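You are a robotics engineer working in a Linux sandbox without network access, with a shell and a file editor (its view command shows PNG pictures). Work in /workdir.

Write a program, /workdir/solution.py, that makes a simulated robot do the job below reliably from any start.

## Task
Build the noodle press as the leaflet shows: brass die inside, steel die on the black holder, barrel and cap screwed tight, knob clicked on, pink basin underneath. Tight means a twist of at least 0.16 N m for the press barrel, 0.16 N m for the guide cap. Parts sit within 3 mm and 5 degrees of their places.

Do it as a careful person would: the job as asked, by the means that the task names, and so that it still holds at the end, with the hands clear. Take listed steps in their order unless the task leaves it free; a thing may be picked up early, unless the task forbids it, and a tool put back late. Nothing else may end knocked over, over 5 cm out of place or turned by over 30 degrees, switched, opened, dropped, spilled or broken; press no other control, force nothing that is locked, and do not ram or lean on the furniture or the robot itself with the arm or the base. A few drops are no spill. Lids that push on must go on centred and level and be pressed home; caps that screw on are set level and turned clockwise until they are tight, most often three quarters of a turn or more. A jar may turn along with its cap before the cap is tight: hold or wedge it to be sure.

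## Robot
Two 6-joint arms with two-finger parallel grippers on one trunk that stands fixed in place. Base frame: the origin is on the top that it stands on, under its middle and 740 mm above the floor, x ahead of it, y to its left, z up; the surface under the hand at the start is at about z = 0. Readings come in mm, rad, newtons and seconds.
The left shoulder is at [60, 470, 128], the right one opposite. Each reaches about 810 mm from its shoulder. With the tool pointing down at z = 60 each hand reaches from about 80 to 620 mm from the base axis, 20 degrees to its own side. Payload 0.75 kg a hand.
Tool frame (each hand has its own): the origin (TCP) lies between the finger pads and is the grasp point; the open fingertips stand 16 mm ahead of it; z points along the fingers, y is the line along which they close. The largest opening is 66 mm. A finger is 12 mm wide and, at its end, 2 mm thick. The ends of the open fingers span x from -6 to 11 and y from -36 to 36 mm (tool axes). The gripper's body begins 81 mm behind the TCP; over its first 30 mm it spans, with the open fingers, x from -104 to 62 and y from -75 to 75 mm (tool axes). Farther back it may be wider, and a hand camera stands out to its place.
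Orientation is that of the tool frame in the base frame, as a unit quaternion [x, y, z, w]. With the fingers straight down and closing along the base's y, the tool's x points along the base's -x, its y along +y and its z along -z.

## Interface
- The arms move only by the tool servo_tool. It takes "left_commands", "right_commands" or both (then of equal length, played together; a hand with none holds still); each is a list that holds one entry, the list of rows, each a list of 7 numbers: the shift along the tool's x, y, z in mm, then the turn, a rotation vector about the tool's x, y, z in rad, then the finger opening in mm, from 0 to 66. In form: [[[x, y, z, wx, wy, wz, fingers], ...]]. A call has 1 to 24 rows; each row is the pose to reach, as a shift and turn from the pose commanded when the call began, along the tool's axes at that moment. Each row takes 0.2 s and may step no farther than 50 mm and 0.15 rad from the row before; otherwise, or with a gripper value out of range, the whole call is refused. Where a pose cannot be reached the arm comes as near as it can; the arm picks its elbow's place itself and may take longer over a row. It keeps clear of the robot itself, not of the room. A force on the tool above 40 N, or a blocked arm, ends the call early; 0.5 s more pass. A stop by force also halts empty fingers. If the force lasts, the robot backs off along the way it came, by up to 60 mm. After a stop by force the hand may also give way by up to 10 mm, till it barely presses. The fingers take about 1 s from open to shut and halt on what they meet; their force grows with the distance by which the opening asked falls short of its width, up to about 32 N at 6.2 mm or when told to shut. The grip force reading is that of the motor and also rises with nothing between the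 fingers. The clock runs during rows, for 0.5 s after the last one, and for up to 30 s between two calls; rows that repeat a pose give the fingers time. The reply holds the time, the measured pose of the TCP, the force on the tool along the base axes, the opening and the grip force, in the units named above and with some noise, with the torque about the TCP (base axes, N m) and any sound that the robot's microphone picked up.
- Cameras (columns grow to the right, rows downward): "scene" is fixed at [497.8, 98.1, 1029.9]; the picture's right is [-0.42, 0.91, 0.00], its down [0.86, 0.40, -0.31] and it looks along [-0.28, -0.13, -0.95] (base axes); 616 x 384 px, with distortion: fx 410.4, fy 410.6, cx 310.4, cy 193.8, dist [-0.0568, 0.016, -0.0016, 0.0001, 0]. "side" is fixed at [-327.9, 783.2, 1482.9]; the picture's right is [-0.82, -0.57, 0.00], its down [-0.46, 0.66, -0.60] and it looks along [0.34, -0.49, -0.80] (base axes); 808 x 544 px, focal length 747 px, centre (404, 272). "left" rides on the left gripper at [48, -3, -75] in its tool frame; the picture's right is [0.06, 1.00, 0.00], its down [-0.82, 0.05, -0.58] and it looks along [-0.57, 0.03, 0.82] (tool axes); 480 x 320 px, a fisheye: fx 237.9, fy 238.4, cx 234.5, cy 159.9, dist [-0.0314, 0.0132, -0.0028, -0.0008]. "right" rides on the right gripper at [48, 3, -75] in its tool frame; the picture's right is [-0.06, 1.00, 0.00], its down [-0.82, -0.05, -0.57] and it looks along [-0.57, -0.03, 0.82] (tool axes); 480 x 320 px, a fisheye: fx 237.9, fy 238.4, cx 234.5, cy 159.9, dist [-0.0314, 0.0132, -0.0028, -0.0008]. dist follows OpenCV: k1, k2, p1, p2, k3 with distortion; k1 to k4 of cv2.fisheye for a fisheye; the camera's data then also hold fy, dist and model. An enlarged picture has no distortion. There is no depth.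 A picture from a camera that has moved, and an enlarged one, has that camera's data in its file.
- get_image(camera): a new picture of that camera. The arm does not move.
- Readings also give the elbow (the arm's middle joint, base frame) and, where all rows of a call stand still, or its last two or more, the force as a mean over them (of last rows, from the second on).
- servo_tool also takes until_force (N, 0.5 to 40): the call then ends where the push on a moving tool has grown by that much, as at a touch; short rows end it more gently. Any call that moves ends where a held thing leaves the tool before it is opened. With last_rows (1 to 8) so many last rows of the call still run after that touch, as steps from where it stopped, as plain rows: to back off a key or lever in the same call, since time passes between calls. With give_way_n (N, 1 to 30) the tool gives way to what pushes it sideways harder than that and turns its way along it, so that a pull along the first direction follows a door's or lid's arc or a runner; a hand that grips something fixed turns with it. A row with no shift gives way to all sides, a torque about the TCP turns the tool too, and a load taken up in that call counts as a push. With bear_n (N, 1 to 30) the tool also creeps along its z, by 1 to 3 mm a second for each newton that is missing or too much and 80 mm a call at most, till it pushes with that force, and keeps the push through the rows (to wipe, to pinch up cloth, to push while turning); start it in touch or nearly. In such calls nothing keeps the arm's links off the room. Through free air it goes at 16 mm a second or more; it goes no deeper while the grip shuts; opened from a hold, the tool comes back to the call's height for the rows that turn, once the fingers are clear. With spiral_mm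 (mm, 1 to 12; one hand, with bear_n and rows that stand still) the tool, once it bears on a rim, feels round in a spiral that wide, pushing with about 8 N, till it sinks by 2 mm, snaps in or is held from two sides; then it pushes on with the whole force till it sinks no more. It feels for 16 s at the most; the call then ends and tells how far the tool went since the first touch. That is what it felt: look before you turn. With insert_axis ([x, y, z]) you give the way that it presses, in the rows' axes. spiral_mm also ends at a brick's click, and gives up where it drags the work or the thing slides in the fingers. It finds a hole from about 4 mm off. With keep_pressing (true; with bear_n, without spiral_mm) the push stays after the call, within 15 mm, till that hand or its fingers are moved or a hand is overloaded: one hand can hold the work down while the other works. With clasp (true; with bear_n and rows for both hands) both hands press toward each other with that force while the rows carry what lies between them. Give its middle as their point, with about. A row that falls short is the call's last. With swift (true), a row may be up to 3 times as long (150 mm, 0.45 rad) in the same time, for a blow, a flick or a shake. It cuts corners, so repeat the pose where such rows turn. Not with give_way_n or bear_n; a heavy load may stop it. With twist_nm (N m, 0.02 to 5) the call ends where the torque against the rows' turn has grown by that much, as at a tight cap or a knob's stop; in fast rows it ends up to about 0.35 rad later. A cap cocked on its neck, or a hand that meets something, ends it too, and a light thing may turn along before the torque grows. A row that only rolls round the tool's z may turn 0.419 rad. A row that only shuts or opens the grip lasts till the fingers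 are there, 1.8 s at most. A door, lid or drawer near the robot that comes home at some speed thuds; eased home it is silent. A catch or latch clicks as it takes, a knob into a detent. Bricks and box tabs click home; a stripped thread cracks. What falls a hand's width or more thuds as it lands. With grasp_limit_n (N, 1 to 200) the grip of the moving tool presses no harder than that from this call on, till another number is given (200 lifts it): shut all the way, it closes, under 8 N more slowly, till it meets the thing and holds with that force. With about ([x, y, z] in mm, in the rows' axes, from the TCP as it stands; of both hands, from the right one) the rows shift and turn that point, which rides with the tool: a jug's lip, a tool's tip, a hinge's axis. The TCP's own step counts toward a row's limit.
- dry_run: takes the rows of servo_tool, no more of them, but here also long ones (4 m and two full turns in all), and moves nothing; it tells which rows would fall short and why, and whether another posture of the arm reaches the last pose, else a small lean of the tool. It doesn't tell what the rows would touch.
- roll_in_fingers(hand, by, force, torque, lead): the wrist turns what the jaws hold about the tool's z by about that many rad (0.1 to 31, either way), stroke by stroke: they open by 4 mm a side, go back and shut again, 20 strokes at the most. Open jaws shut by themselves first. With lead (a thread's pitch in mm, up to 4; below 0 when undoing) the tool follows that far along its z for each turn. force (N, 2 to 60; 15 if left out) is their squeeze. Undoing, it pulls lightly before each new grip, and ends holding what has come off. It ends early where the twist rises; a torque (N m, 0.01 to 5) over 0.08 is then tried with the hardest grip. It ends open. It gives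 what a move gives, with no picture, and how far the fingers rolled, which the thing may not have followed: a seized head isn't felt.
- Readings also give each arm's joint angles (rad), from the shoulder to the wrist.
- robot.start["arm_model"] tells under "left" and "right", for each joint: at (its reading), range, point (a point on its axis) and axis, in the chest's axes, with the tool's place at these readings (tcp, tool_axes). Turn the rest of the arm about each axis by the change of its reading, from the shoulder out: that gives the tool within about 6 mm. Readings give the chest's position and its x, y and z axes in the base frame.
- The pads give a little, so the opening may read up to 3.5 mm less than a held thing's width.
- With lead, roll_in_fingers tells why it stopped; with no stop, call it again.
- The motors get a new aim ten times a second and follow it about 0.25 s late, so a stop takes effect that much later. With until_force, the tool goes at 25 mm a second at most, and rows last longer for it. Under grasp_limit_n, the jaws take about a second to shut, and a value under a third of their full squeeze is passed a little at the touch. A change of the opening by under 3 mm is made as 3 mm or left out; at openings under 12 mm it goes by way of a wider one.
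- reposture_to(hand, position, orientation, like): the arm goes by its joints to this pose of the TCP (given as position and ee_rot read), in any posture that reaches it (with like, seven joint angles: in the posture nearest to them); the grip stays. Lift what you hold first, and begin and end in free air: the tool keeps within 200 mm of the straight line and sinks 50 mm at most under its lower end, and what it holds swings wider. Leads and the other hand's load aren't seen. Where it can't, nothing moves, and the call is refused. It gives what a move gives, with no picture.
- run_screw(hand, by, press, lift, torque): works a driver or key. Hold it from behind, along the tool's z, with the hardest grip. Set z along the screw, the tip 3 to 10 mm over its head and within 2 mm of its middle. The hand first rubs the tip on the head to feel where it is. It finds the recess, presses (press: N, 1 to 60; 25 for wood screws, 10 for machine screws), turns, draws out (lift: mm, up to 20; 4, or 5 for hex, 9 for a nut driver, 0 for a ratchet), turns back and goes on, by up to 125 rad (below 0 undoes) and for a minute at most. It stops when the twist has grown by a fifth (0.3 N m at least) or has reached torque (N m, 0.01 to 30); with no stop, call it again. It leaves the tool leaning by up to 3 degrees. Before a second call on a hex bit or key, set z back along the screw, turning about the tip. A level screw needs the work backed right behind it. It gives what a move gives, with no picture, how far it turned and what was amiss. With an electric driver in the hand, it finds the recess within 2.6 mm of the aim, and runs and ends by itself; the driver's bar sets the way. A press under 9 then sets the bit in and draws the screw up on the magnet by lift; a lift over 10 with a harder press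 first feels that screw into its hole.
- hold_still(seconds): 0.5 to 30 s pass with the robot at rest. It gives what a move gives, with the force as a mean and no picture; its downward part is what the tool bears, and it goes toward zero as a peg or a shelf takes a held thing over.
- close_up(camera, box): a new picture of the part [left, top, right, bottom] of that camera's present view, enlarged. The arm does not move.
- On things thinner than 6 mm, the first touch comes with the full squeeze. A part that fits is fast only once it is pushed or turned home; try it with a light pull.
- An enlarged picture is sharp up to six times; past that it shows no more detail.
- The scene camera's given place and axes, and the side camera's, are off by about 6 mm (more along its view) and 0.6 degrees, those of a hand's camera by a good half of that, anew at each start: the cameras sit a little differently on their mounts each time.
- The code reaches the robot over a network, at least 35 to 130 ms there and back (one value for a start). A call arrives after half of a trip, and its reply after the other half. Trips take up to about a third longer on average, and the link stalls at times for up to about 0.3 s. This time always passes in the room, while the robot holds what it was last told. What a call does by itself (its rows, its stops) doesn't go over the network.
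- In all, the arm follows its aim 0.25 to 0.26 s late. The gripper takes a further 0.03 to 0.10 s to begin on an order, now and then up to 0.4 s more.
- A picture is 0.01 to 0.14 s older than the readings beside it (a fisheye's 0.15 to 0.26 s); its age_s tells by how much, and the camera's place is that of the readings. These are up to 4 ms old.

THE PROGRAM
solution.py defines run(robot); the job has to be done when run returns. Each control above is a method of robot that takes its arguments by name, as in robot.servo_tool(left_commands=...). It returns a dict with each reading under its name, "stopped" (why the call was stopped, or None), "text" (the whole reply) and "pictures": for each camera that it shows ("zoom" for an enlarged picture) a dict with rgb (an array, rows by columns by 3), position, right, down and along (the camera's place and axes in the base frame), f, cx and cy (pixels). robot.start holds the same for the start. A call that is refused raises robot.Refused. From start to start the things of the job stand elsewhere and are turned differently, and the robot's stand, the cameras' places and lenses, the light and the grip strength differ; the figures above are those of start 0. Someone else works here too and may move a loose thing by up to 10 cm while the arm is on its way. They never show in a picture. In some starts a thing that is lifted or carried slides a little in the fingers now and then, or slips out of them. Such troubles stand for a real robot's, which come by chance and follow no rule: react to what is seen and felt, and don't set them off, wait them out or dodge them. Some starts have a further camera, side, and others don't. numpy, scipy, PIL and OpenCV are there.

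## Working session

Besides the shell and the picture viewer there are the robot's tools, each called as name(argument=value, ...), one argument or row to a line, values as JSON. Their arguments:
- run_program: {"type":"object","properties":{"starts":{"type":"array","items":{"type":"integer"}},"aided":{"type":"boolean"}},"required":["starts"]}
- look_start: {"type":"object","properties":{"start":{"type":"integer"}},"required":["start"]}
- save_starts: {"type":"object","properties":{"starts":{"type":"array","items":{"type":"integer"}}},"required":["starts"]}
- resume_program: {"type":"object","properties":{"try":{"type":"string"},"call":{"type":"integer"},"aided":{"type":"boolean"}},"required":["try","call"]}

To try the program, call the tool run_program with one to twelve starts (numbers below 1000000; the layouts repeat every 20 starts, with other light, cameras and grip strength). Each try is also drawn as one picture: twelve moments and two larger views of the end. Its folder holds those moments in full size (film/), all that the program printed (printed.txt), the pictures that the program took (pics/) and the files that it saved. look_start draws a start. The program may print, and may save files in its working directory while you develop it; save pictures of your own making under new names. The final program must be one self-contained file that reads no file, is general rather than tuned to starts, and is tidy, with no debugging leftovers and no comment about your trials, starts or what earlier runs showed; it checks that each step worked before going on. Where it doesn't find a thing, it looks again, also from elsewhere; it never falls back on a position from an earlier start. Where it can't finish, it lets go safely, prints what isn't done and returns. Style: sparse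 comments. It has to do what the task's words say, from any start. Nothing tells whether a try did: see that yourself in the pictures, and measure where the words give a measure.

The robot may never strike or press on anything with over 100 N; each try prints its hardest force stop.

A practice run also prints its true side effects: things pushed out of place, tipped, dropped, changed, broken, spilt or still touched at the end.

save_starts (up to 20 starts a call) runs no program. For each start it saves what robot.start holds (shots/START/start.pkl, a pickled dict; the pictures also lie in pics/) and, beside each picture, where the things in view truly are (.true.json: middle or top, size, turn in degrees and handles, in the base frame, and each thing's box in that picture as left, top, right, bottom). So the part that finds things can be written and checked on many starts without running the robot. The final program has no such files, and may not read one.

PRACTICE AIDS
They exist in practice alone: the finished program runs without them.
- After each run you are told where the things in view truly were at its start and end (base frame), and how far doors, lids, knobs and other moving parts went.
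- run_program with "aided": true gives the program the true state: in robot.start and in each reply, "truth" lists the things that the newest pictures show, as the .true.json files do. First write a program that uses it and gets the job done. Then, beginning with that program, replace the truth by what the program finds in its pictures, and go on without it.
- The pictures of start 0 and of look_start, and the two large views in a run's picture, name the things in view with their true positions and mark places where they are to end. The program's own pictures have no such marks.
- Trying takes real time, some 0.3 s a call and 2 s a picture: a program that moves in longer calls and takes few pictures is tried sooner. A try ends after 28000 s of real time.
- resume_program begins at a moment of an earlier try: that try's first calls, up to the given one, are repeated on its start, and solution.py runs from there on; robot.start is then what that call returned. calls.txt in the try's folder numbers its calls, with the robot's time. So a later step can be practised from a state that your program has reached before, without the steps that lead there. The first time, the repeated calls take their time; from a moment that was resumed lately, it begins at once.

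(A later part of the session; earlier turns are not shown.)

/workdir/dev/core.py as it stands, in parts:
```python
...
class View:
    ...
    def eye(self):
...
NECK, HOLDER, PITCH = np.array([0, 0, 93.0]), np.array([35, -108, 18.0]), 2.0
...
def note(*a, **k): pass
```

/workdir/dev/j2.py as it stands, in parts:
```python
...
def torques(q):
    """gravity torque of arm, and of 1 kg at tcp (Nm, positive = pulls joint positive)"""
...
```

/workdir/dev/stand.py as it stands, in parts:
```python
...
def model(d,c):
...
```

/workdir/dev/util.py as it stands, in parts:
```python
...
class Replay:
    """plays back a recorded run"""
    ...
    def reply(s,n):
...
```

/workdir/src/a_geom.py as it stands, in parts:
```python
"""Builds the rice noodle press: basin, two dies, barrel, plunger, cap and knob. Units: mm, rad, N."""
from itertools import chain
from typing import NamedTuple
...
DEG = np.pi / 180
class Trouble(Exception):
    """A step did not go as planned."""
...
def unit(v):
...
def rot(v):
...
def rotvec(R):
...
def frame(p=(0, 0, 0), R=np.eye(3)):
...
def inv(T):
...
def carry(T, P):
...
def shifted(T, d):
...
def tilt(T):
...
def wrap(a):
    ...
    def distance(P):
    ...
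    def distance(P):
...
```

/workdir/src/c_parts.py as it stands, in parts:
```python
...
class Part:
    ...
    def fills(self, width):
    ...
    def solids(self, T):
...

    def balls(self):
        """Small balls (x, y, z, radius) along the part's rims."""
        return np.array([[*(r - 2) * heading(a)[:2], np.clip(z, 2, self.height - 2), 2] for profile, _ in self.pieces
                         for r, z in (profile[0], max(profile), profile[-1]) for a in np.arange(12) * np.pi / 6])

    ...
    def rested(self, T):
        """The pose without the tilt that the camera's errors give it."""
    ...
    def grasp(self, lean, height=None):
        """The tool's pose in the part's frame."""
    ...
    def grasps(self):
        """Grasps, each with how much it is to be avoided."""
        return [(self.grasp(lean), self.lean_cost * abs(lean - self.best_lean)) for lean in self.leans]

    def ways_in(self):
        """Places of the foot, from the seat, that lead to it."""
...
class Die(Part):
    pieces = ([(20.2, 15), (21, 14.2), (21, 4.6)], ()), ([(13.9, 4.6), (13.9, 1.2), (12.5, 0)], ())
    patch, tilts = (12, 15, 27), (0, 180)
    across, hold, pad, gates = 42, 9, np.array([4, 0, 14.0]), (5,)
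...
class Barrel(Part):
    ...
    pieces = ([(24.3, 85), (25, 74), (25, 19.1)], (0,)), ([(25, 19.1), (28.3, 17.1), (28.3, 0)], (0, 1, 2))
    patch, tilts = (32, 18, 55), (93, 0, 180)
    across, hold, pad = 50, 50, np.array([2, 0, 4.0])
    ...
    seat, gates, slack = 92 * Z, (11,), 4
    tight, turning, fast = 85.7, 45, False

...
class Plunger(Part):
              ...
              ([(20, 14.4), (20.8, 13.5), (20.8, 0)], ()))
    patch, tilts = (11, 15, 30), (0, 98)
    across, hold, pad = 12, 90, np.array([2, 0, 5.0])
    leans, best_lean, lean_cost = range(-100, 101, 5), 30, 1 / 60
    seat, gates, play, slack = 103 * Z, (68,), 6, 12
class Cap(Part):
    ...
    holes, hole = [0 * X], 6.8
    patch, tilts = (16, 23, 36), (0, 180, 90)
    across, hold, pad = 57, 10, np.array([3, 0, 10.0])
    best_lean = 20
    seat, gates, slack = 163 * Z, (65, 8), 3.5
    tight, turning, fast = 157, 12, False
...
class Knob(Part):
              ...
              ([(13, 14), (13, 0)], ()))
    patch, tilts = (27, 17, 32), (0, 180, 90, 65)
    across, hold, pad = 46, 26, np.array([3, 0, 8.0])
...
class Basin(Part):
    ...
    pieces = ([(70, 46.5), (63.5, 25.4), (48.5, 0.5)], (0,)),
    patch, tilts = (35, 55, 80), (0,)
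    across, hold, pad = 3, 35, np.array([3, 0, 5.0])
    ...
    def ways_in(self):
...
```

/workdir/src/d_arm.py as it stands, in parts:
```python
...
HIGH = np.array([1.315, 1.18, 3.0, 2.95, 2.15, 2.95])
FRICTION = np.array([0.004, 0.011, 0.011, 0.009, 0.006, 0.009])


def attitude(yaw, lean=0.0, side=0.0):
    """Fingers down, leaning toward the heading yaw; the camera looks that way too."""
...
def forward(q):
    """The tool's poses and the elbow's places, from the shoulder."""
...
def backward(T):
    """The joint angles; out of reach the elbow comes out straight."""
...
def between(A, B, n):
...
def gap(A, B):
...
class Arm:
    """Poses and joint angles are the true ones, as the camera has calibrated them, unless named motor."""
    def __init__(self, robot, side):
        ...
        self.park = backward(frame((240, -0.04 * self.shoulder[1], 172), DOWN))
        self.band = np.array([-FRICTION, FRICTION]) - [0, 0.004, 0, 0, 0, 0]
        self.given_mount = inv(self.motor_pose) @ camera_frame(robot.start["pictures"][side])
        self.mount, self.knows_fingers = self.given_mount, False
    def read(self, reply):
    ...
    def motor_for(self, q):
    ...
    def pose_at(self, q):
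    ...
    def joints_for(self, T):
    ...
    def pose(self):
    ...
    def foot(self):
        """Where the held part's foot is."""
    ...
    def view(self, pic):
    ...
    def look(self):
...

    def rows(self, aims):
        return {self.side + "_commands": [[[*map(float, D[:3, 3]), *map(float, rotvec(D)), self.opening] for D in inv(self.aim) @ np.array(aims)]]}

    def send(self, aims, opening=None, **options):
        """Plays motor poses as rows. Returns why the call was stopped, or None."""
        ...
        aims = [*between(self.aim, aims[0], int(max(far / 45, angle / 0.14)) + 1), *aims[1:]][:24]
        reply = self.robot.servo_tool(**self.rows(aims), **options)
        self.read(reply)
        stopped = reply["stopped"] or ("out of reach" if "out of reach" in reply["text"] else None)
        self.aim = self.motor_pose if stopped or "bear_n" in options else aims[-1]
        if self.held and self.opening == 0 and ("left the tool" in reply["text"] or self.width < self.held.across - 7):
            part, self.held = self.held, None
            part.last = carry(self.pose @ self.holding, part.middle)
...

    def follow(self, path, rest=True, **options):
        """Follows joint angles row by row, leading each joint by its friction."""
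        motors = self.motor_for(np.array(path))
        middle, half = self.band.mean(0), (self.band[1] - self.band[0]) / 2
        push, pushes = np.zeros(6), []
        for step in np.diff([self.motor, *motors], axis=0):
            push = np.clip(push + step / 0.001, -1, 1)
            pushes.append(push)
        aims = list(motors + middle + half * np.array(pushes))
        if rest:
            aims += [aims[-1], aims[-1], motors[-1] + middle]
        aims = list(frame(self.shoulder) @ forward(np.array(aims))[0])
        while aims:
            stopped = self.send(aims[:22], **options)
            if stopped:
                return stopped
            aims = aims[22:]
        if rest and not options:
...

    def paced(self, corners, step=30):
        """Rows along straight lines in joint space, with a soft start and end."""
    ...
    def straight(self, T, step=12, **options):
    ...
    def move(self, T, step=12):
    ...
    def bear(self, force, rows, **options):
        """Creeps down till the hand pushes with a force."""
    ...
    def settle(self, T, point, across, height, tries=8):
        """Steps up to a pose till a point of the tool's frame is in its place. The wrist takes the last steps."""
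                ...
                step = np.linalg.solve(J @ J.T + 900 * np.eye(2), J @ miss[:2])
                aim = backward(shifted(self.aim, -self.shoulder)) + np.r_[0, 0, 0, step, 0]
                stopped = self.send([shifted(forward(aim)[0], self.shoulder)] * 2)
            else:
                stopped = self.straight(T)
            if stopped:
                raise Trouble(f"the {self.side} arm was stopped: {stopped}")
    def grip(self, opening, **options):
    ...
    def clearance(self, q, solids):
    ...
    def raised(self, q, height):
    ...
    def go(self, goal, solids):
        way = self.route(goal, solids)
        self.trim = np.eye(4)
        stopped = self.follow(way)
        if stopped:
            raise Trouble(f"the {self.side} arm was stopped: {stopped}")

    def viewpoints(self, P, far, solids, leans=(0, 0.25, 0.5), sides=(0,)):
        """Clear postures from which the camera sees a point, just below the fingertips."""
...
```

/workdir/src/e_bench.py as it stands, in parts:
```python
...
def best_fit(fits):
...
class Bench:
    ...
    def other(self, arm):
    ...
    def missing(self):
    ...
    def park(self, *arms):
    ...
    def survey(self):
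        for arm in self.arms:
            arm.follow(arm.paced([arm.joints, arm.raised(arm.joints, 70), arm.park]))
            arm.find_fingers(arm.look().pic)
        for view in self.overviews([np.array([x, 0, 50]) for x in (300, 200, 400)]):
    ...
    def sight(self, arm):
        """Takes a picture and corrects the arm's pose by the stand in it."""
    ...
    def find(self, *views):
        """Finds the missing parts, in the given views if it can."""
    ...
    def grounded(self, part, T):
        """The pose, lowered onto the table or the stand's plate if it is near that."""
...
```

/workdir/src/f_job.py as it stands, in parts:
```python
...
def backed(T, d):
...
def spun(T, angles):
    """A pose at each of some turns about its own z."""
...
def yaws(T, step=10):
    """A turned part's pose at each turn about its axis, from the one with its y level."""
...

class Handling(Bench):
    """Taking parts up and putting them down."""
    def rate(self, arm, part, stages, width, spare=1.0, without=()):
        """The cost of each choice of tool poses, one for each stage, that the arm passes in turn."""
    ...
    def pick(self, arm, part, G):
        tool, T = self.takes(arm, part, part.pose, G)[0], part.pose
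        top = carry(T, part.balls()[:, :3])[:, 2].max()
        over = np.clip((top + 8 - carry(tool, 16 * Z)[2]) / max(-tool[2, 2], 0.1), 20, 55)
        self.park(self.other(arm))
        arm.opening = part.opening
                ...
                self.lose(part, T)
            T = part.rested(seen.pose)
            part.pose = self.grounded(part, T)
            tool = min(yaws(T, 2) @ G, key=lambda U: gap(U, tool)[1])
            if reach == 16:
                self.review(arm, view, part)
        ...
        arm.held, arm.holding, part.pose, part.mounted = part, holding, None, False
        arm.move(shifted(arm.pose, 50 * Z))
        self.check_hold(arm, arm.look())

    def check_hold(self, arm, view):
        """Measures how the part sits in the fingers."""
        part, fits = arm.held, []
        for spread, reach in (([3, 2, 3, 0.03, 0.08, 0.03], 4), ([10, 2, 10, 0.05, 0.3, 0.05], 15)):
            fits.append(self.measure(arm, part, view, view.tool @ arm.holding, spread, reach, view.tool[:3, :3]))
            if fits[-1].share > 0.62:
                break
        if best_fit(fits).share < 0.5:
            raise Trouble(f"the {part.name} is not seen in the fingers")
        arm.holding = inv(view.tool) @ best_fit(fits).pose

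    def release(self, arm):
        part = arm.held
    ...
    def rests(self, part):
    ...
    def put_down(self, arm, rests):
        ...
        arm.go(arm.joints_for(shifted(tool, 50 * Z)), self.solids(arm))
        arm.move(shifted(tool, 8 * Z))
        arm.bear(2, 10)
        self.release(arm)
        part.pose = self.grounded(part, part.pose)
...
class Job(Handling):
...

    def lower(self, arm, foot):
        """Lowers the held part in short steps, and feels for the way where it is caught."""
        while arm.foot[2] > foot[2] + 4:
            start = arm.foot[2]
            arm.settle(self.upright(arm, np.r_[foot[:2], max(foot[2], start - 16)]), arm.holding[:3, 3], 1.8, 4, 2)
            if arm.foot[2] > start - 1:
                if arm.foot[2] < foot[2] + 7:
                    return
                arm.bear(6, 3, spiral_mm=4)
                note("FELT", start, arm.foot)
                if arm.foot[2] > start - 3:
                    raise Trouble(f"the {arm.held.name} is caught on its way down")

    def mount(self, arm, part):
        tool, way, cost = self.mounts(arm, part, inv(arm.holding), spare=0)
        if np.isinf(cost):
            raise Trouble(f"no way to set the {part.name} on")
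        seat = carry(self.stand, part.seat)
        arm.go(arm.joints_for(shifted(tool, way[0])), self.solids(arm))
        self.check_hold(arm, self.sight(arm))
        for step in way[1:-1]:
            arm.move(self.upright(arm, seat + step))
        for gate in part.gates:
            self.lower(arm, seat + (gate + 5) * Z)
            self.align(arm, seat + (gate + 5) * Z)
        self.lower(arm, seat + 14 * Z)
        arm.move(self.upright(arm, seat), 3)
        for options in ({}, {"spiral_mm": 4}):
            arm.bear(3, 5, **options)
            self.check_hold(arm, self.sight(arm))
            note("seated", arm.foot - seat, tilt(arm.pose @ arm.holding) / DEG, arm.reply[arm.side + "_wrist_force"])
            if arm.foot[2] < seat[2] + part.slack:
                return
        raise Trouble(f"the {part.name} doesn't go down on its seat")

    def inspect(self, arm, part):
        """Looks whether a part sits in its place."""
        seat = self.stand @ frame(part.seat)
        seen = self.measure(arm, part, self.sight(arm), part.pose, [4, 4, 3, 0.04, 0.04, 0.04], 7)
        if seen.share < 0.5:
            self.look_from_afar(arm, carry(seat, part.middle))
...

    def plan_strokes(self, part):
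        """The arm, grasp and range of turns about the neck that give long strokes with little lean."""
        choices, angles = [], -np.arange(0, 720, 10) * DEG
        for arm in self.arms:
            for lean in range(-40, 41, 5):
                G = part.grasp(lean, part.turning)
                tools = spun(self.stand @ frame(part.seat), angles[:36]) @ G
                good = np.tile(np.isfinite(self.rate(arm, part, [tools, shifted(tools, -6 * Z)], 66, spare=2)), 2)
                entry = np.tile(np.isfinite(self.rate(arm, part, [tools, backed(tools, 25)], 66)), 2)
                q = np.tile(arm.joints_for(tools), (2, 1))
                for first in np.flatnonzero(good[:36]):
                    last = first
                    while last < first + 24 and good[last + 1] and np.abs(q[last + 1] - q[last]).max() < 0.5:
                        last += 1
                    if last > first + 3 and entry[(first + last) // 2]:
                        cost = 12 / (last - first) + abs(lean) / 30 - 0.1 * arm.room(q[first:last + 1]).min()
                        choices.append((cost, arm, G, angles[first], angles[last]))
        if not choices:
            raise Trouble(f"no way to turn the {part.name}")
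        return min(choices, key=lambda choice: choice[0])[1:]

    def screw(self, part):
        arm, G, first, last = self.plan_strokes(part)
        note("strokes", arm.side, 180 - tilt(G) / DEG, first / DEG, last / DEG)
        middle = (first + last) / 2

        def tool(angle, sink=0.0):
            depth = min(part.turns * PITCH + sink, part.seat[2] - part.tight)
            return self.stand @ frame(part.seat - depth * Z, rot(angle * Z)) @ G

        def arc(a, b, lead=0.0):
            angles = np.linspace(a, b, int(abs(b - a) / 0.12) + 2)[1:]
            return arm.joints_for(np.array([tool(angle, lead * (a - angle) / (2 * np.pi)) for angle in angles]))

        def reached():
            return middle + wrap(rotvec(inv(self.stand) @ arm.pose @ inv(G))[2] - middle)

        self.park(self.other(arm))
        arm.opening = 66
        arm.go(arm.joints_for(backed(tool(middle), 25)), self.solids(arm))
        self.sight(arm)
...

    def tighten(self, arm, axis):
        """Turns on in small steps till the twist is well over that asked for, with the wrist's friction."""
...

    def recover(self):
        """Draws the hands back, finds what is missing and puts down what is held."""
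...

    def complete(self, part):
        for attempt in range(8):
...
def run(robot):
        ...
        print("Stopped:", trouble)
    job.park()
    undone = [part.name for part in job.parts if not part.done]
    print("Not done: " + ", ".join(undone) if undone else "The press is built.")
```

View /workdir/v/a.png

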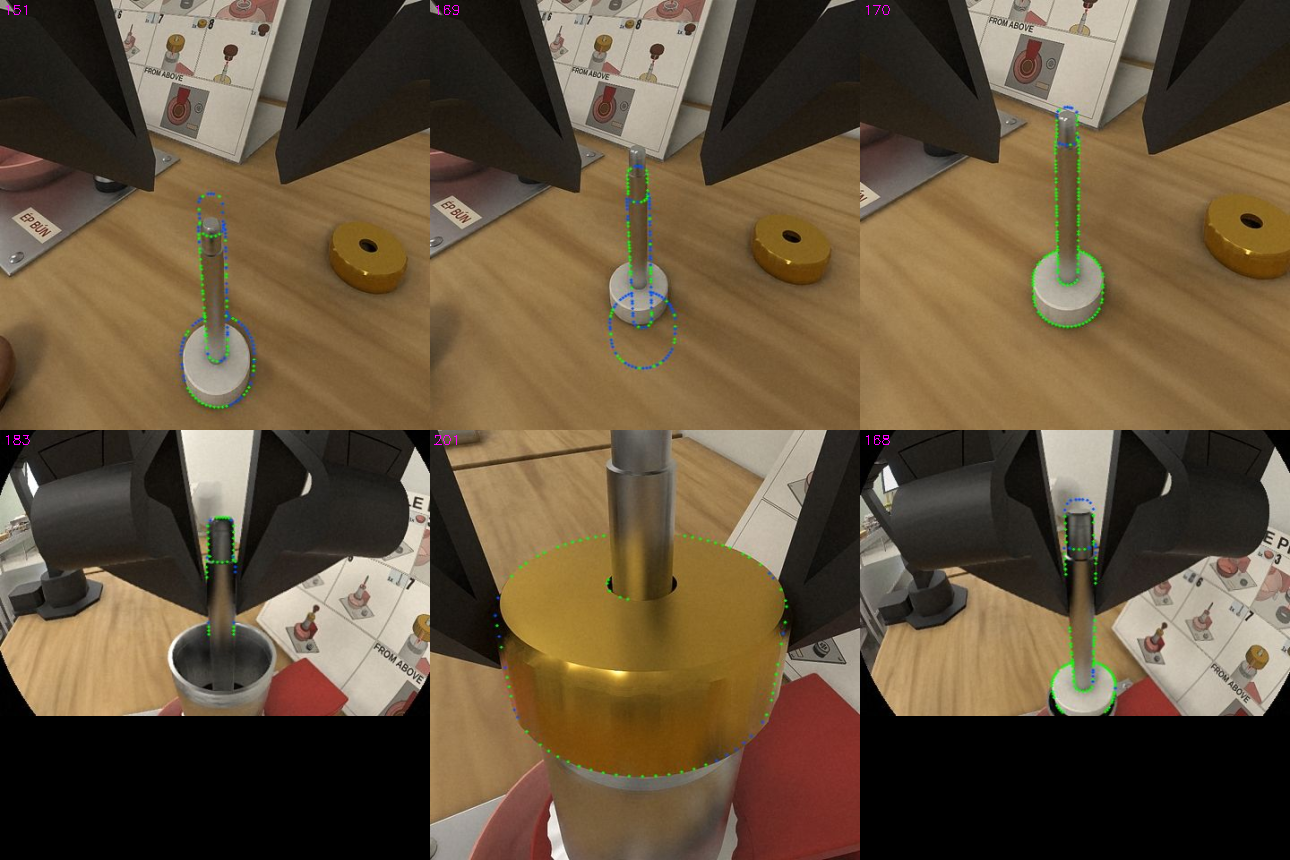

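```bash
cd /workdir && cp -r src old/src_032 && python - <<'E'
def sub(path, a, b, n=1):
    s=open(path).read(); assert s.count(a)>=1, (path,a); assert n==0 or s.count(a)==n, (path,a,s.count(a)); open(path,'w').write(s.replace(a,b))
A='src/d_arm.py'
sub(A,'''FRICTION = np.array([0.004, 0.011, 0.011, 0.009, 0.006, 0.009])
''','''# Each joint's dead band (rad): unloaded, and for each N m that it bears; its sag under the arm and under a load.
FRICTION, BINDING = np.array([4.7, 2.6, 3.5, 3.2, 2.6, 5.6]) / 1000, np.array([0, 1.12, 1.12, 1, 1, 0]) / 1000
SAG, GIVE = np.array([0, 2.3, 2.1, 6, 6, 0]) / 1000, np.array([0, 6, 6, 20, 20, 20]) / 1000
''')
sub(A,'''        self.band = np.array([-FRICTION, FRICTION]) - [0, 0.004, 0, 0, 0, 0]
''','''        self.bias, self.adrift = np.zeros(6), True
''')
sub(A,'''    def rows(self, aims):
        return {self.side + "_commands": [[[*map(float, D[:3, 3]), *map(float, rotvec(D)), self.opening] for D in inv(self.aim) @ np.array(aims)]]}

''','''    def band(self, motor):
        """The middle and the half-width of the commands that leave the joints at rest."""
        T, elbow = forward(motor[..., None, :] + np.eye(7, 6) * 1e-4)
        own = elbow[..., 2] + 1.5 * T[..., 2, 3] - 210 * T[..., 2, 2]
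        load = self.held.mass * (T[..., 2, :] @ self.holding @ np.r_[self.held.middle, 1]) if self.held else 0 * own
        own, load = (98.1 * (height[..., 6:] - height[..., :6]) for height in (own, load))
        return motor + self.bias - SAG * own - GIVE * load, FRICTION + BINDING * np.abs(own + load)

    def motor_poses(self, motor):
        return frame(self.shoulder) @ forward(np.array(motor))[0]

    def rezero(self):
        """Sets the commanded pose outright: rows are relative to it, and it isn't told."""
        aim = self.motor_poses(self.band(self.motor)[0])
        try:
            self.read(self.robot.reposture_to(hand=self.side, position=aim[:3, 3].tolist(), like=self.reply[self.side + "_joint angles"],
                                              orientation=Rotation.from_matrix(aim[:3, :3]).as_quat().tolist()))
        except self.robot.Refused:
            return
        self.aim, self.adrift = self.motor_pose if self.reply["stopped"] else aim, False

''')
sub(A,'''        reply = self.robot.servo_tool(**self.rows(aims), **options)
        self.read(reply)
        stopped = reply["stopped"] or ("out of reach" if "out of reach" in reply["text"] else None)
        self.aim = self.motor_pose if stopped or "bear_n" in options else aims[-1]
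        if self.held and self.opening == 0 and ("left the tool" in reply["text"] or self.width < self.held.across - 7):
''','''        rows = [[*map(float, D[:3, 3]), *map(float, rotvec(D)), self.opening] for D in inv(self.aim) @ np.array(aims)]
        before = self.motor_pose
        self.read(self.robot.servo_tool(**{self.side + "_commands": [rows]}, **options))
        text = self.reply["text"]
        stopped = self.reply["stopped"] or ("out of reach" if "out of reach" in text else None)
        if stopped:
            self.aim, self.adrift = self.motor_pose, "now the measured one" not in text
        elif "bear_n" in options:
            self.aim, self.adrift = shifted(self.aim, (self.motor_pose - before)[:3, 3]), True
        else:
            self.aim = aims[-1]
        if self.held and self.opening == 0 and ("left the tool" in text or self.width < self.held.across - 7):
''')
s=open(A).read()
a=s.index('    def follow(self'); b=s.index('    def paced(self')
s=s[:a]+'''    def follow(self, path, rest=True, **options):
        """Follows joint angles row by row, leading each joint by its friction."""
        motors = self.motor_for(np.array(path))
        middles, halves = self.band(motors)
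        push, pushes = np.zeros(6), []
        for step in np.diff([self.motor, *motors], axis=0):
            push = np.clip(push + step / 0.0015, -1, 1)
            pushes.append(push)
        aims = list(middles + halves * pushes)
        aims = list(self.motor_poses(aims + [aims[-1], aims[-1], middles[-1]] if rest else aims))
        while aims:
            stopped = self.send(aims[:22], **options)
            if stopped:
                return stopped
            aims = aims[22:]

'''+s[b:]
s=s.replace('''                aim = backward(shifted(self.aim, -self.shoulder)) + np.r_[0, 0, 0, step, 0]
                stopped = self.send([shifted(forward(aim)[0], self.shoulder)] * 2)
            else:
                stopped = self.straight(T)
''','''                goal = self.joints + np.r_[0, 0, 0, step, 0]
                stopped = self.follow([goal])
            else:
                goal = self.joints_for(T)
                stopped = self.straight(T)
            self.bias = np.clip(self.bias + 0.4 * (goal - self.joints), -0.006, 0.006)
''')
s=s.replace('''        self.trim = np.eye(4)
        stopped = self.follow(way)
''','''        self.trim, self.bias = np.eye(4), np.zeros(6)
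        if self.adrift:
            self.rezero()
        stopped = self.follow(way)
''')
s=s.replace('''    def viewpoints(self''','''    def retreat(self, solids):
        """Draws the empty hand back by the way that gains the most room."""
        inward = unit((self.shoulder - self.pose[:3, 3]) * [1, 1, 0])
        shifts = [far * unit(lift * Z + draw * inward - self.pose[:3, 2]) for far in (25, 50) for lift in (0, 1) for draw in (0, 0.4, 1)]
        ways = [self.joints_for(between(self.pose, shifted(self.pose, d), 5)) for d in shifts]
        ways = [way for way in ways if self.room(way).min() > min(0, self.room(self.joints)) - 0.02]
        if ways:
            self.follow(max(ways, key=lambda way: np.minimum(self.clearance(way, solids), 25).sum()))

    def viewpoints(self''')
open(A,'w').write(s)

sub('src/e_bench.py','''        for arm in self.arms:
            arm.follow(arm.paced(''','''        for arm in self.arms:
            arm.rezero()
            arm.follow(arm.paced(''')

P='src/c_parts.py'
sub(P,'''return [(self.grasp(lean), self.lean_cost * abs(lean - self.best_lean)) for lean in self.leans]''',
 '''return [(self.grasp(lean), self.lean_cost * abs(lean - self.best_lean) + (lean > 45)) for lean in self.leans]''')
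sub(P,'''"""Grasps, each with how much it is to be avoided."""''','''"""Grasps, each with how much it is to be avoided: leaning far forward, the camera loses the stand."""''')
sub(P,'patch, tilts = (12, 15, 27), (0, 180)','patch, tilts, mass = (12, 15, 27), (0, 180), 0.1')
sub(P,'patch, tilts = (32, 18, 55), (93, 0, 180)','patch, tilts, mass = (32, 18, 55), (93, 0, 180), 0.3')
sub(P,'patch, tilts = (11, 15, 30), (0, 98)','patch, tilts, mass = (11, 15, 30), (0, 98), 0.2')
sub(P,'patch, tilts = (16, 23, 36), (0, 180, 90)','patch, tilts, mass = (16, 23, 36), (0, 180, 90), 0.15')
sub(P,'patch, tilts = (27, 17, 32), (0, 180, 90, 65)','patch, tilts, mass = (27, 17, 32), (0, 180, 90, 65), 0.03')
sub(P,'patch, tilts = (35, 55, 80), (0,)','patch, tilts, mass = (35, 55, 80), (0,), 0.06')
sub(P,'range(-100, 101, 5), 30, 1 / 60','range(-100, 101, 5), 20, 1 / 60')
sub(P,'tight, turning, fast = 85.7, 45, False','tight, turning, fast = 85.7, 60, False')
sub(P,'163 * Z, (65, 8), 3.5','163 * Z, (65, 8), 3')

J='src/f_job.py'
sub(J,'''class Handling(Bench):''','''def overhead(part, T, tool):
    """How far the tool has to back off for its fingertips to be clear of a part."""
    top = carry(T, part.balls()[:, :3])[:, 2].max()
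    return np.clip((top + 10 - carry(tool, 16 * Z)[2]) / max(-tool[2, 2], 0.1), 20, 55)


class Handling(Bench):''')
sub(J,'''        top = carry(T, part.balls()[:, :3])[:, 2].max()
        over = np.clip((top + 8 - carry(tool, 16 * Z)[2]) / max(-tool[2, 2], 0.1), 20, 55)
''','''        over = overhead(part, T, tool)
''')
sub(J,'''            T = part.rested(seen.pose)
            part.pose = self.grounded(part, T)
            tool = min(yaws(T, 2) @ G, key=lambda U: gap(U, tool)[1])
''','''            T = min(yaws(part.rested(seen.pose), 2), key=lambda U: gap(U @ G, tool)[1])
            part.pose, tool = self.grounded(part, T), T @ G
''')
sub(J,'''        arm.move(shifted(arm.pose, 50 * Z))
        self.check_hold(arm, arm.look())
''','''        arm.move(shifted(arm.pose, self.headroom(arm) * Z))
        self.check_hold(arm, arm.look())

    def headroom(self, arm):
        """How far the held part can be lifted straight up."""
        P = carry(arm.pose @ arm.holding, arm.held.balls(48)[:, :3])
        lifts = np.arange(0, 51, 5)
        room = distance(self.model.solids(self.stand)[:4], P + lifts[:, None, None] * Z).min(1)
        blocked = lifts[room < min(room[0] - 1, 3)]
        return blocked[0] - 15 if len(blocked) and blocked[0] > 15 else 3 if len(blocked) else 50
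''')
sub(P,'''    def balls(self):''','''    def balls(self, n=12):''')
sub(P,'''for a in np.arange(12) * np.pi / 6])''','''for a in np.arange(n) * 2 * np.pi / n])''')
s=open(J).read()
a=s.index('    def check_hold('); b=s.index('    def release(')
s=s[:a]+'''    def check_hold(self, arm, view):
        """Measures how the part sits in the fingers; it may have slid down in them."""
        part, T, axes = arm.held, view.tool @ arm.holding, view.tool[:3, :3]
        fits = [self.measure(arm, part, view, T, [3, 2, 3, 0.03, 0.08, 0.03], 4, axes)]
        for drop in (0, 15, 30):
            if best_fit(fits).share < 0.66 and drop < part.height / 2:
                fits.append(self.measure(arm, part, view, shifted(T, -drop * Z), [10, 2, 10, 0.05, 0.3, 0.05], 12, axes))
        if best_fit(fits).share < 0.5:
            raise Trouble(f"the {part.name} is not seen in the fingers")
        arm.holding = inv(view.tool) @ best_fit(fits).pose

'''+s[b:]
s=s.replace('''        arm.move(shifted(tool, 8 * Z))
        arm.bear(2, 10)
''','''        arm.move(shifted(tool, 8 * Z))
        arm.move(shifted(tool, -4 * Z), 4)
''')
a=s.index('    def lower('); b=s.index('    def inspect(')
s=s[:a]+'''    def lower(self, arm, foot):
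        """Lowers the held part in short steps, and feels for the way where it is caught."""
        while arm.foot[2] > foot[2] + 4:
            start = arm.foot[2]
            arm.settle(self.upright(arm, np.r_[foot[:2], max(foot[2], start - 16)]), arm.holding[:3, 3], 1.8, 4, 2)
            if arm.foot[2] > start - 1:
                if arm.foot[2] < foot[2] + 7:
                    return
                arm.bear(6, 3, spiral_mm=4)
                note("FELT", start, arm.foot)
                if arm.foot[2] > start - 3:
                    raise Trouble(f"the {arm.held.name} is caught on its way down")

    def pass_gate(self, arm, seat, gate):
        """Lines the part up over a tight place and lowers it through; where it is caught, it tries anew."""
        part = arm.held
        goal, through = (gate - 12, gate - 5) if gate > 20 else (-4, part.slack)
        for _ in range(5):
            self.align(arm, seat + (gate + 5) * Z)
            arm.move(self.upright(arm, seat + goal * Z), 5)
            for feel in (False, True)[:1 if isinstance(part, Plunger) else 2]:
                if feel:
                    arm.bear(3, 5, spiral_mm=4)
                self.check_hold(arm, self.sight(arm))
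                note("GATE", gate, feel, arm.foot - seat, tilt(arm.pose @ arm.holding) / DEG, arm.reply[arm.side + "_wrist_force"])
                if arm.foot[2] < seat[2] + through:
                    return
        raise Trouble(f"the {part.name} is caught on its way down")

    def over_seat(self, arm):
        return np.hypot(*(arm.foot - carry(self.stand, arm.held.seat))[:2]) < 20

    def mount(self, arm, part):
        seat = carry(self.stand, part.seat)
        if not self.over_seat(arm):
            tool, way, cost = self.mounts(arm, part, inv(arm.holding), spare=0)
            if np.isinf(cost):
                raise Trouble(f"no way to set the {part.name} on")
            arm.go(arm.joints_for(shifted(tool, way[0])), self.solids(arm))
            self.check_hold(arm, self.sight(arm))
            for step in way[1:-1]:
                arm.move(self.upright(arm, seat + step))
        for gate in part.gates:
            if arm.foot[2] > seat[2] + gate - 12:
                self.lower(arm, seat + (gate + 5) * Z)
                self.pass_gate(arm, seat, gate)
        if arm.foot[2] > seat[2] + part.slack:
            self.lower(arm, seat + 12 * Z)
            arm.move(self.upright(arm, seat - 3 * Z), 5)
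        if isinstance(part, Basin):
            self.align(arm, seat)

'''+s[b:]
a=s.index('    def plan_strokes('); b=s.index('    def tighten(')
s=s[:a]+'''    def plan_strokes(self, part):
        """The arm, the grasp and the turns about the neck (first, last, and where the hand comes in) for long strokes with little lean."""
        choices, angles, seat = [], -np.arange(0, 720, 10) * DEG, self.stand @ frame(part.seat)
        for arm in self.arms:
            for lean in range(-40, 41, 5):
                G = part.grasp(lean, part.turning)
                tools = spun(seat, angles[:36]) @ G
                good = np.tile(np.isfinite(self.rate(arm, part, [tools, shifted(tools, -6 * Z)], 66, spare=2)), 2)
                entry = np.tile(np.isfinite(self.rate(arm, part, [tools, backed(tools, overhead(part, seat, tools[0]))], 66)), 2)
                q = np.tile(arm.joints_for(tools), (2, 1))
                for first in np.flatnonzero(good[:36]):
                    last = first
                    while last < first + 24 and good[last + 1] and np.abs(q[last + 1] - q[last]).max() < 0.5:
                        last += 1
                    if last > first + 3 and entry[first:last - 2].any():
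                        cost = 12 / (last - first) + abs(lean) / 30 - 0.1 * arm.room(q[first:last + 1]).min()
                        choices.append((cost, arm, G, *angles[[first, last, first + entry[first:].argmax()]]))
        if not choices:
            raise Trouble(f"no way to turn the {part.name}")
        return min(choices, key=lambda choice: choice[0])[1:]

    def straddle(self, arm, part, tool):
        """Brings the open fingers down round a part on the press."""
        above = backed(tool, overhead(part, part.pose, tool))
        self.park(self.other(arm))
        arm.opening = 66
        arm.go(arm.joints_for(above), self.solids(arm))
        for _ in range(3):
            self.sight(arm)
            arm.settle(above, part.pad, 1.2, 4, 5)
            arm.move(tool, 8)
            self.sight(arm)
            note("straddle", (arm.pose - tool)[:3, 3], arm.reply[arm.side + "_wrist_force"])
            if gap(arm.pose, tool)[0] < 6:
                return
            arm.move(above)
        raise Trouble(f"the fingers don't get round the {part.name}")

    def screw(self, part):
        arm, G, first, last, entry = self.plan_strokes(part)
        note("strokes", arm.side, 180 - tilt(G) / DEG, first / DEG, last / DEG, entry / DEG)
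        middle = (first + last) / 2

        def tool(angle, sink=0.0):
            depth = min(part.turns * PITCH + sink, part.seat[2] - part.tight)
            return self.stand @ frame(part.seat - depth * Z, rot(angle * Z)) @ G

        def arc(a, b, lead=0.0):
            angles = np.linspace(a, b, int(abs(b - a) / 0.12) + 2)[1:]
            return arm.joints_for(np.array([tool(angle, lead * (a - angle) / (2 * np.pi)) for angle in angles]))

        def reached():
            return middle + wrap(rotvec(inv(self.stand) @ arm.pose @ inv(G))[2] - middle)

        self.straddle(arm, part, tool(entry))
        start, tight = entry, False
        while not tight and part.turns < 5:
            arm.settle(tool(start), part.pad, 1.3, 2.5, 4)
            arm.grip(0)
            if not part.fills(arm.width):
                arm.grip(66)
                self.lose(part, part.pose)
            stopped = arm.follow(arc(start, last, PITCH), rest=False, twist_nm=0.3)
            note("stroke", part.turns, arm.width, reached() / DEG, arm.twist, arm.reply[arm.side + "_wrist_force"], stopped)
            tight = bool(stopped) and self.tighten(arm, carry(arm.aim, inv(G)[:3, 3]))
            part.turns += (start - reached()) / (2 * np.pi)
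            if not tight:
                arm.follow([arm.joints])
            arm.grip(66)
            start = entry if tight else first
            arm.follow(arc(reached(), start))
            self.sight(arm)
            note("back", (arm.pose - tool(start))[:3, 3])
        arm.move(backed(arm.pose, overhead(part, part.pose, arm.pose) - 6))
        seen = self.measure(arm, part, self.sight(arm), self.stand @ frame(part.tight * Z), [1.5, 1.5, 4, 0.03, 0.03, 0.01], 6)
        note("screwed", tight, part.turns, seen.pose[2, 3] - part.tight, tilt(seen.pose) / DEG)
        part.pose = seen.pose
        if not tight or seen.pose[2, 3] > part.tight + 3.2:
            part.mounted, part.turns = seen.pose[2, 3] < part.tight + 3.2, 0
            raise Trouble(f"the {part.name} doesn't screw down")
        part.pose, part.fast = self.stand @ frame(part.tight * Z), True
        self.model.fixed.append(part)

'''+s[b:]
a=s.index('    def recover('); b=s.index('    def complete(')
s=s[:a]+'''    def withdraw(self, arm):
        """Takes the held part off the press again, by the way it came."""
        part = arm.held
        with suppress(Trouble):
            self.check_hold(arm, arm.look())
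        if not self.over_seat(arm):
            return arm.follow(arm.paced([arm.joints, arm.raised(arm.joints, 10)]))
        places = [carry(self.stand, part.seat + np.array(way[-2::-1])) for way in part.ways_in()]
        ways = [arm.joints_for(np.array([shifted(arm.pose, P - arm.foot) for P in way])) for way in places]
        way = max(ways, key=lambda way: min(arm.clearance(way[-1], self.solids(arm)), 100 * arm.room(way).min()))
        for q in way:
            arm.move(arm.pose_at(q))

    def recover(self):
        """Draws the hands back, finds what is missing and puts down what is held."""
        for arm in self.arms:
            if arm.held:
                self.withdraw(arm)
            elif arm.clearance(arm.joints, self.solids(arm)) < 20:
                arm.retreat(self.solids(arm))
        if self.missing():
            self.find(*(arm.look() for arm in self.arms if not arm.parked))
        for arm in self.arms:
            if arm.held:
                self.put_down(arm, self.rests(arm.held))

'''+s[b:]
s=s.replace('''    job.park()
    undone''','''    with suppress(Trouble):
        job.park()
    undone''')
open(J,'w').write(s)
sub('src/a_geom.py','from itertools import chain','from contextlib import suppress\nfrom itertools import chain')
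E
dev/build.sh && cd dev && python - <<'E'
from j2 import *
class R: 
    start=Replay('/workdir/runs/033_start52').start
a=Arm(R,'left'); q=backward(frame((200,-440,100),attitude(-1.1,.4)))
print(torques(q)[:,0], (a.band(q)[0]-q)*1e3, a.band(q)[1]*1e3)
a.held=Barrel(); a.holding=inv(a.held.grasp(-60)); print((a.band(q)[0]-q)*1e3, a.band(np.array([q,q]))[1]*1e3)
E
```

```text
[-0.    7.35  4.76 -0.02  0.34  0.  ] [  0.   -16.9   -9.99   0.11  -2.05   0.  ] [ 4.7  10.83  8.83  3.22  2.94  5.6 ]
[  0.   -25.61 -16.83   0.38  -7.19  -0.  ] [[ 4.7  12.45 10.1   3.23  3.2   5.6 ]
 [ 4.7  12.45 10.1   3.23  3.2   5.6 ]]
```

run_program(
  starts=[51,52,53,54,47,50],
  aided=true,
)

```text
start 51: the program ran to its end; ended at 1451 s after 1011 calls; force stops 0; side effects: none; picture: runs/034_start51/film.png
truly, at the start (base frame, mm): noodle basin middle [125.0, 164.0, 24.0], turned -48.0 degrees; fine die middle [251.0, -144.0, 8.0], turned -72.0 degrees; coarse die middle [77.0, -129.0, 8.0], turned 152.0 degrees; press plunger middle [199.0, -238.0, 63.0], turned 178.0 degrees; press barrel middle [396.0, 190.0, 27.0], turned -49.0 degrees; guide cap middle [492.0, -213.0, 11.0], turned 20.0 degrees; wooden knob middle [287.0, -279.0, 18.0], turned 0.0 degrees; leaflet middle [578.0, 59.0, 133.0], turned -91.0 degrees
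truly, at the end (base frame, mm): noodle basin middle [317.0, 59.0, 28.0], turned -11.0 degrees; fine die middle [318.0, 61.0, 96.0], turned -70.0 degrees; coarse die middle [353.0, -47.0, 21.0], turned 70.0 degrees; press plunger middle [317.0, 59.0, 166.0], turned 180.0 degrees; press barrel middle [317.0, 60.0, 128.0], turned 74.0 degrees; guide cap middle [317.0, 60.0, 168.0], turned -50.0 degrees; wooden knob middle [317.0, 59.0, 230.0], turned -69.0 degrees
445 the plunger is caught on its way down
682 the knob doesn't sit right
762 the knob doesn't sit right
822 the knob doesn't sit right
854 the knob doesn't sit right
896 the knob doesn't sit right
928 the knob doesn't sit right
960 the knob doesn't sit right
1010 the knob doesn't sit right
Stopped: the knob doesn't sit right
Not done: knob

start 52: the program ran to its end; ended at 849 s after 628 calls; force stops 0; side effects: none; picture: runs/034_start52/film.png
truly, at the start (base frame, mm): noodle basin middle [153.0, 157.0, 24.0], turned -6.0 degrees; fine die middle [236.0, -210.0, 8.0], turned -85.0 degrees; coarse die middle [229.0, -345.0, 8.0], turned 179.0 degrees; press plunger middle [383.0, -193.0, 63.0], turned -115.0 degrees; press barrel middle [378.0, 204.0, 27.0], turned 43.0 degrees; guide cap middle [402.0, -370.0, 11.0], turned 2.0 degrees; wooden knob middle [166.0, -208.0, 18.0], turned -165.0 degrees; leaflet middle [565.0, 8.0, 133.0], turned -91.0 degrees
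truly, at the end (base frame, mm): noodle basin middle [317.0, 11.0, 28.0], turned 18.0 degrees; fine die middle [318.0, 10.0, 96.0], turned -10.0 degrees; coarse die middle [353.0, -98.0, 21.0], turned -128.0 degrees; press plunger middle [317.0, 10.0, 166.0], turned -81.0 degrees; press barrel middle [317.0, 10.0, 128.0], turned 35.0 degrees; guide cap middle [317.0, 10.0, 174.0], turned -100.0 degrees; wooden knob middle [166.0, -208.0, 18.0], turned -165.0 degrees
435 the fingers don't get round the cap
465 the fingers don't get round the cap
489 the fingers don't get round the cap
515 the fingers don't get round the cap
542 the fingers don't get round the cap
572 the fingers don't get round the cap
600 the fingers don't get round the cap
627 the fingers don't get round the cap
Stopped: the fingers don't get round the cap
Not done: cap, knob

start 53: the program ran to its end; ended at 1561 s after 992 calls; force stops 0; side effects: none; picture: runs/034_start53/film.png
truly, at the start (base frame, mm): noodle basin middle [207.0, 296.0, 24.0], turned 96.0 degrees; fine die middle [206.0, -297.0, 8.0], turned -12.0 degrees; coarse die middle [255.0, -146.0, 8.0], turned -9.0 degrees; press plunger middle [336.0, -145.0, 63.0], turned -116.0 degrees; press barrel middle [377.0, 286.0, 27.0], turned -173.0 degrees; guide cap middle [485.0, -289.0, 11.0], turned 138.0 degrees; wooden knob middle [310.0, -262.0, 18.0], turned 44.0 degrees; leaflet middle [568.0, 41.0, 133.0], turned -94.0 degrees
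truly, at the end (base frame, mm): noodle basin middle [317.0, 59.0, 28.0], turned 93.0 degrees; coarse die middle [353.0, -47.0, 21.0], turned 49.0 degrees; press plunger middle [317.0, 61.0, 166.0], turned -115.0 degrees; press barrel middle [317.0, 60.0, 128.0], turned 47.0 degrees; guide cap middle [317.0, 60.0, 168.0], turned 14.0 degrees; wooden knob middle [317.0, 61.0, 230.0], turned -46.0 degrees
395 the fingers don't get round the cap
425 the fingers don't get round the cap
451 the fingers don't get round the cap
480 the fingers don't get round the cap
510 the fingers don't get round the cap
537 the fingers don't get round the cap
667 the knob doesn't sit right
675 the knob is not where it should be
730 not found: knob
783 not found: knob
834 not found: knob
887 not found: knob
940 not found: knob
992 not found: knob
Stopped: not found: knob
Not done: knob

start 54: the program ran to its end; ended at 970 s after 709 calls; force stops 1, the hardest at 40 N; side effects: none; picture: runs/034_start54/film.png
truly, at the start (base frame, mm): noodle basin middle [227.0, 203.0, 24.0], turned 167.0 degrees; fine die middle [169.0, -135.0, 8.0], turned -157.0 degrees; coarse die middle [242.0, -331.0, 8.0], turned -80.0 degrees; press plunger middle [73.0, -218.0, 63.0], turned -85.0 degrees; press barrel middle [350.0, 347.0, 27.0], turned -22.0 degrees; guide cap middle [327.0, -220.0, 11.0], turned 21.0 degrees; wooden knob middle [355.0, -352.0, 18.0], turned 176.0 degrees; leaflet middle [561.0, 1.0, 133.0], turned -87.0 degrees
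truly, at the end (base frame, mm): noodle basin middle [318.0, 60.0, 28.0], turned 170.0 degrees; coarse die middle [353.0, -47.0, 21.0], turned -30.0 degrees; press plunger middle [318.0, 61.0, 166.0], turned -117.0 degrees; press barrel middle [317.0, 60.0, 128.0], turned -144.0 degrees; guide cap middle [317.0, 60.0, 168.0], turned 46.0 degrees; wooden knob middle [339.0, 474.0, 18.0], turned 79.0 degrees
179 the barrel is not where it should be
501 the knob doesn't sit right
562 the knob doesn't sit right
603 the knob doesn't sit right
657 the knob doesn't sit right
686 the knob slipped out of the fingers
707 no way to bring the knob to its place
708 no way to bring the knob to its place
709 no way to bring the knob to its place
Stopped: no way to bring the knob to its place
Not done: knob

start 47: the program ran to its end; ended at 1524 s after 1249 calls; force stops 0; side effects: none; picture: runs/034_start47/film.png
truly, at the start (base frame, mm): noodle basin middle [124.0, 254.0, 24.0], turned -155.0 degrees; fine die middle [266.0, -282.0, 8.0], turned -153.0 degrees; coarse die middle [281.0, -207.0, 8.0], turned -124.0 degrees; press plunger middle [244.0, -424.0, 63.0], turned 75.0 degrees; press barrel middle [297.0, 237.0, 27.0], turned 83.0 degrees; guide cap middle [-27.0, -192.0, 11.0], turned -117.0 degrees; wooden knob middle [458.0, -292.0, 18.0], turned 67.0 degrees; leaflet middle [483.0, 33.0, 133.0], turned -91.0 degrees
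truly, at the end (base frame, mm): noodle basin middle [217.0, 10.0, 28.0], turned -134.0 degrees; fine die middle [217.0, 11.0, 96.0], turned -60.0 degrees; coarse die middle [253.0, -98.0, 21.0], turned -60.0 degrees; press plunger middle [217.0, 11.0, 166.0], turned 173.0 degrees; press barrel middle [217.0, 10.0, 128.0], turned 10.0 degrees; guide cap middle [-27.0, -192.0, 11.0], turned -117.0 degrees; wooden knob middle [234.0, -265.0, 18.0], turned 128.0 degrees
74 the basin is not where it should be
113 the basin doesn't sit right
395 the plunger is caught on its way down
537 no way to bring the cap to its place
640 no way to bring the cap to its place
742 no way to bring the cap to its place
843 no way to bring the cap to its place
946 no way to bring the cap to its place
1048 no way to bring the cap to its place
1150 no way to bring the cap to its place
1249 no way to bring the cap to its place
Stopped: no way to bring the cap to its place
Not done: cap, knob

start 50: the program ran to its end; ended at 593 s after 592 calls; force stops 0; side effects: none; picture: runs/034_start50/film.png
truly, at the start (base frame, mm): noodle basin middle [103.0, 213.0, 24.0], turned -13.0 degrees; fine die middle [254.0, -162.0, 8.0], turned -7.0 degrees; coarse die middle [362.0, -215.0, 8.0], turned -155.0 degrees; press plunger middle [329.0, -297.0, 63.0], turned 49.0 degrees; press barrel middle [302.0, 331.0, 27.0], turned -160.0 degrees; guide cap middle [173.0, -222.0, 11.0], turned 142.0 degrees; wooden knob middle [227.0, -350.0, 18.0], turned 125.0 degrees; leaflet middle [481.0, 60.0, 133.0], turned -90.0 degrees
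truly, at the end (base frame, mm): noodle basin middle [220.0, 62.0, 28.0], turned 67.0 degrees; fine die middle [254.0, -162.0, 8.0], turned -7.0 degrees; coarse die middle [362.0, -215.0, 8.0], turned -155.0 degrees; press plunger middle [329.0, -297.0, 63.0], turned 49.0 degrees; press barrel middle [302.0, 331.0, 27.0], turned -160.0 degrees; guide cap middle [173.0, -222.0, 11.0], turned 142.0 degrees; wooden knob middle [227.0, -350.0, 18.0], turned 125.0 degrees
137 the basin doesn't sit right
201 the basin doesn't sit right
267 the basin doesn't sit right
333 the basin doesn't sit right
398 the basin doesn't sit right
460 the basin doesn't sit right
530 the basin doesn't sit right
591 the basin doesn't sit right
Stopped: the basin doesn't sit right
Not done: basin, steel die, brass die, barrel, plunger, cap, knob
```

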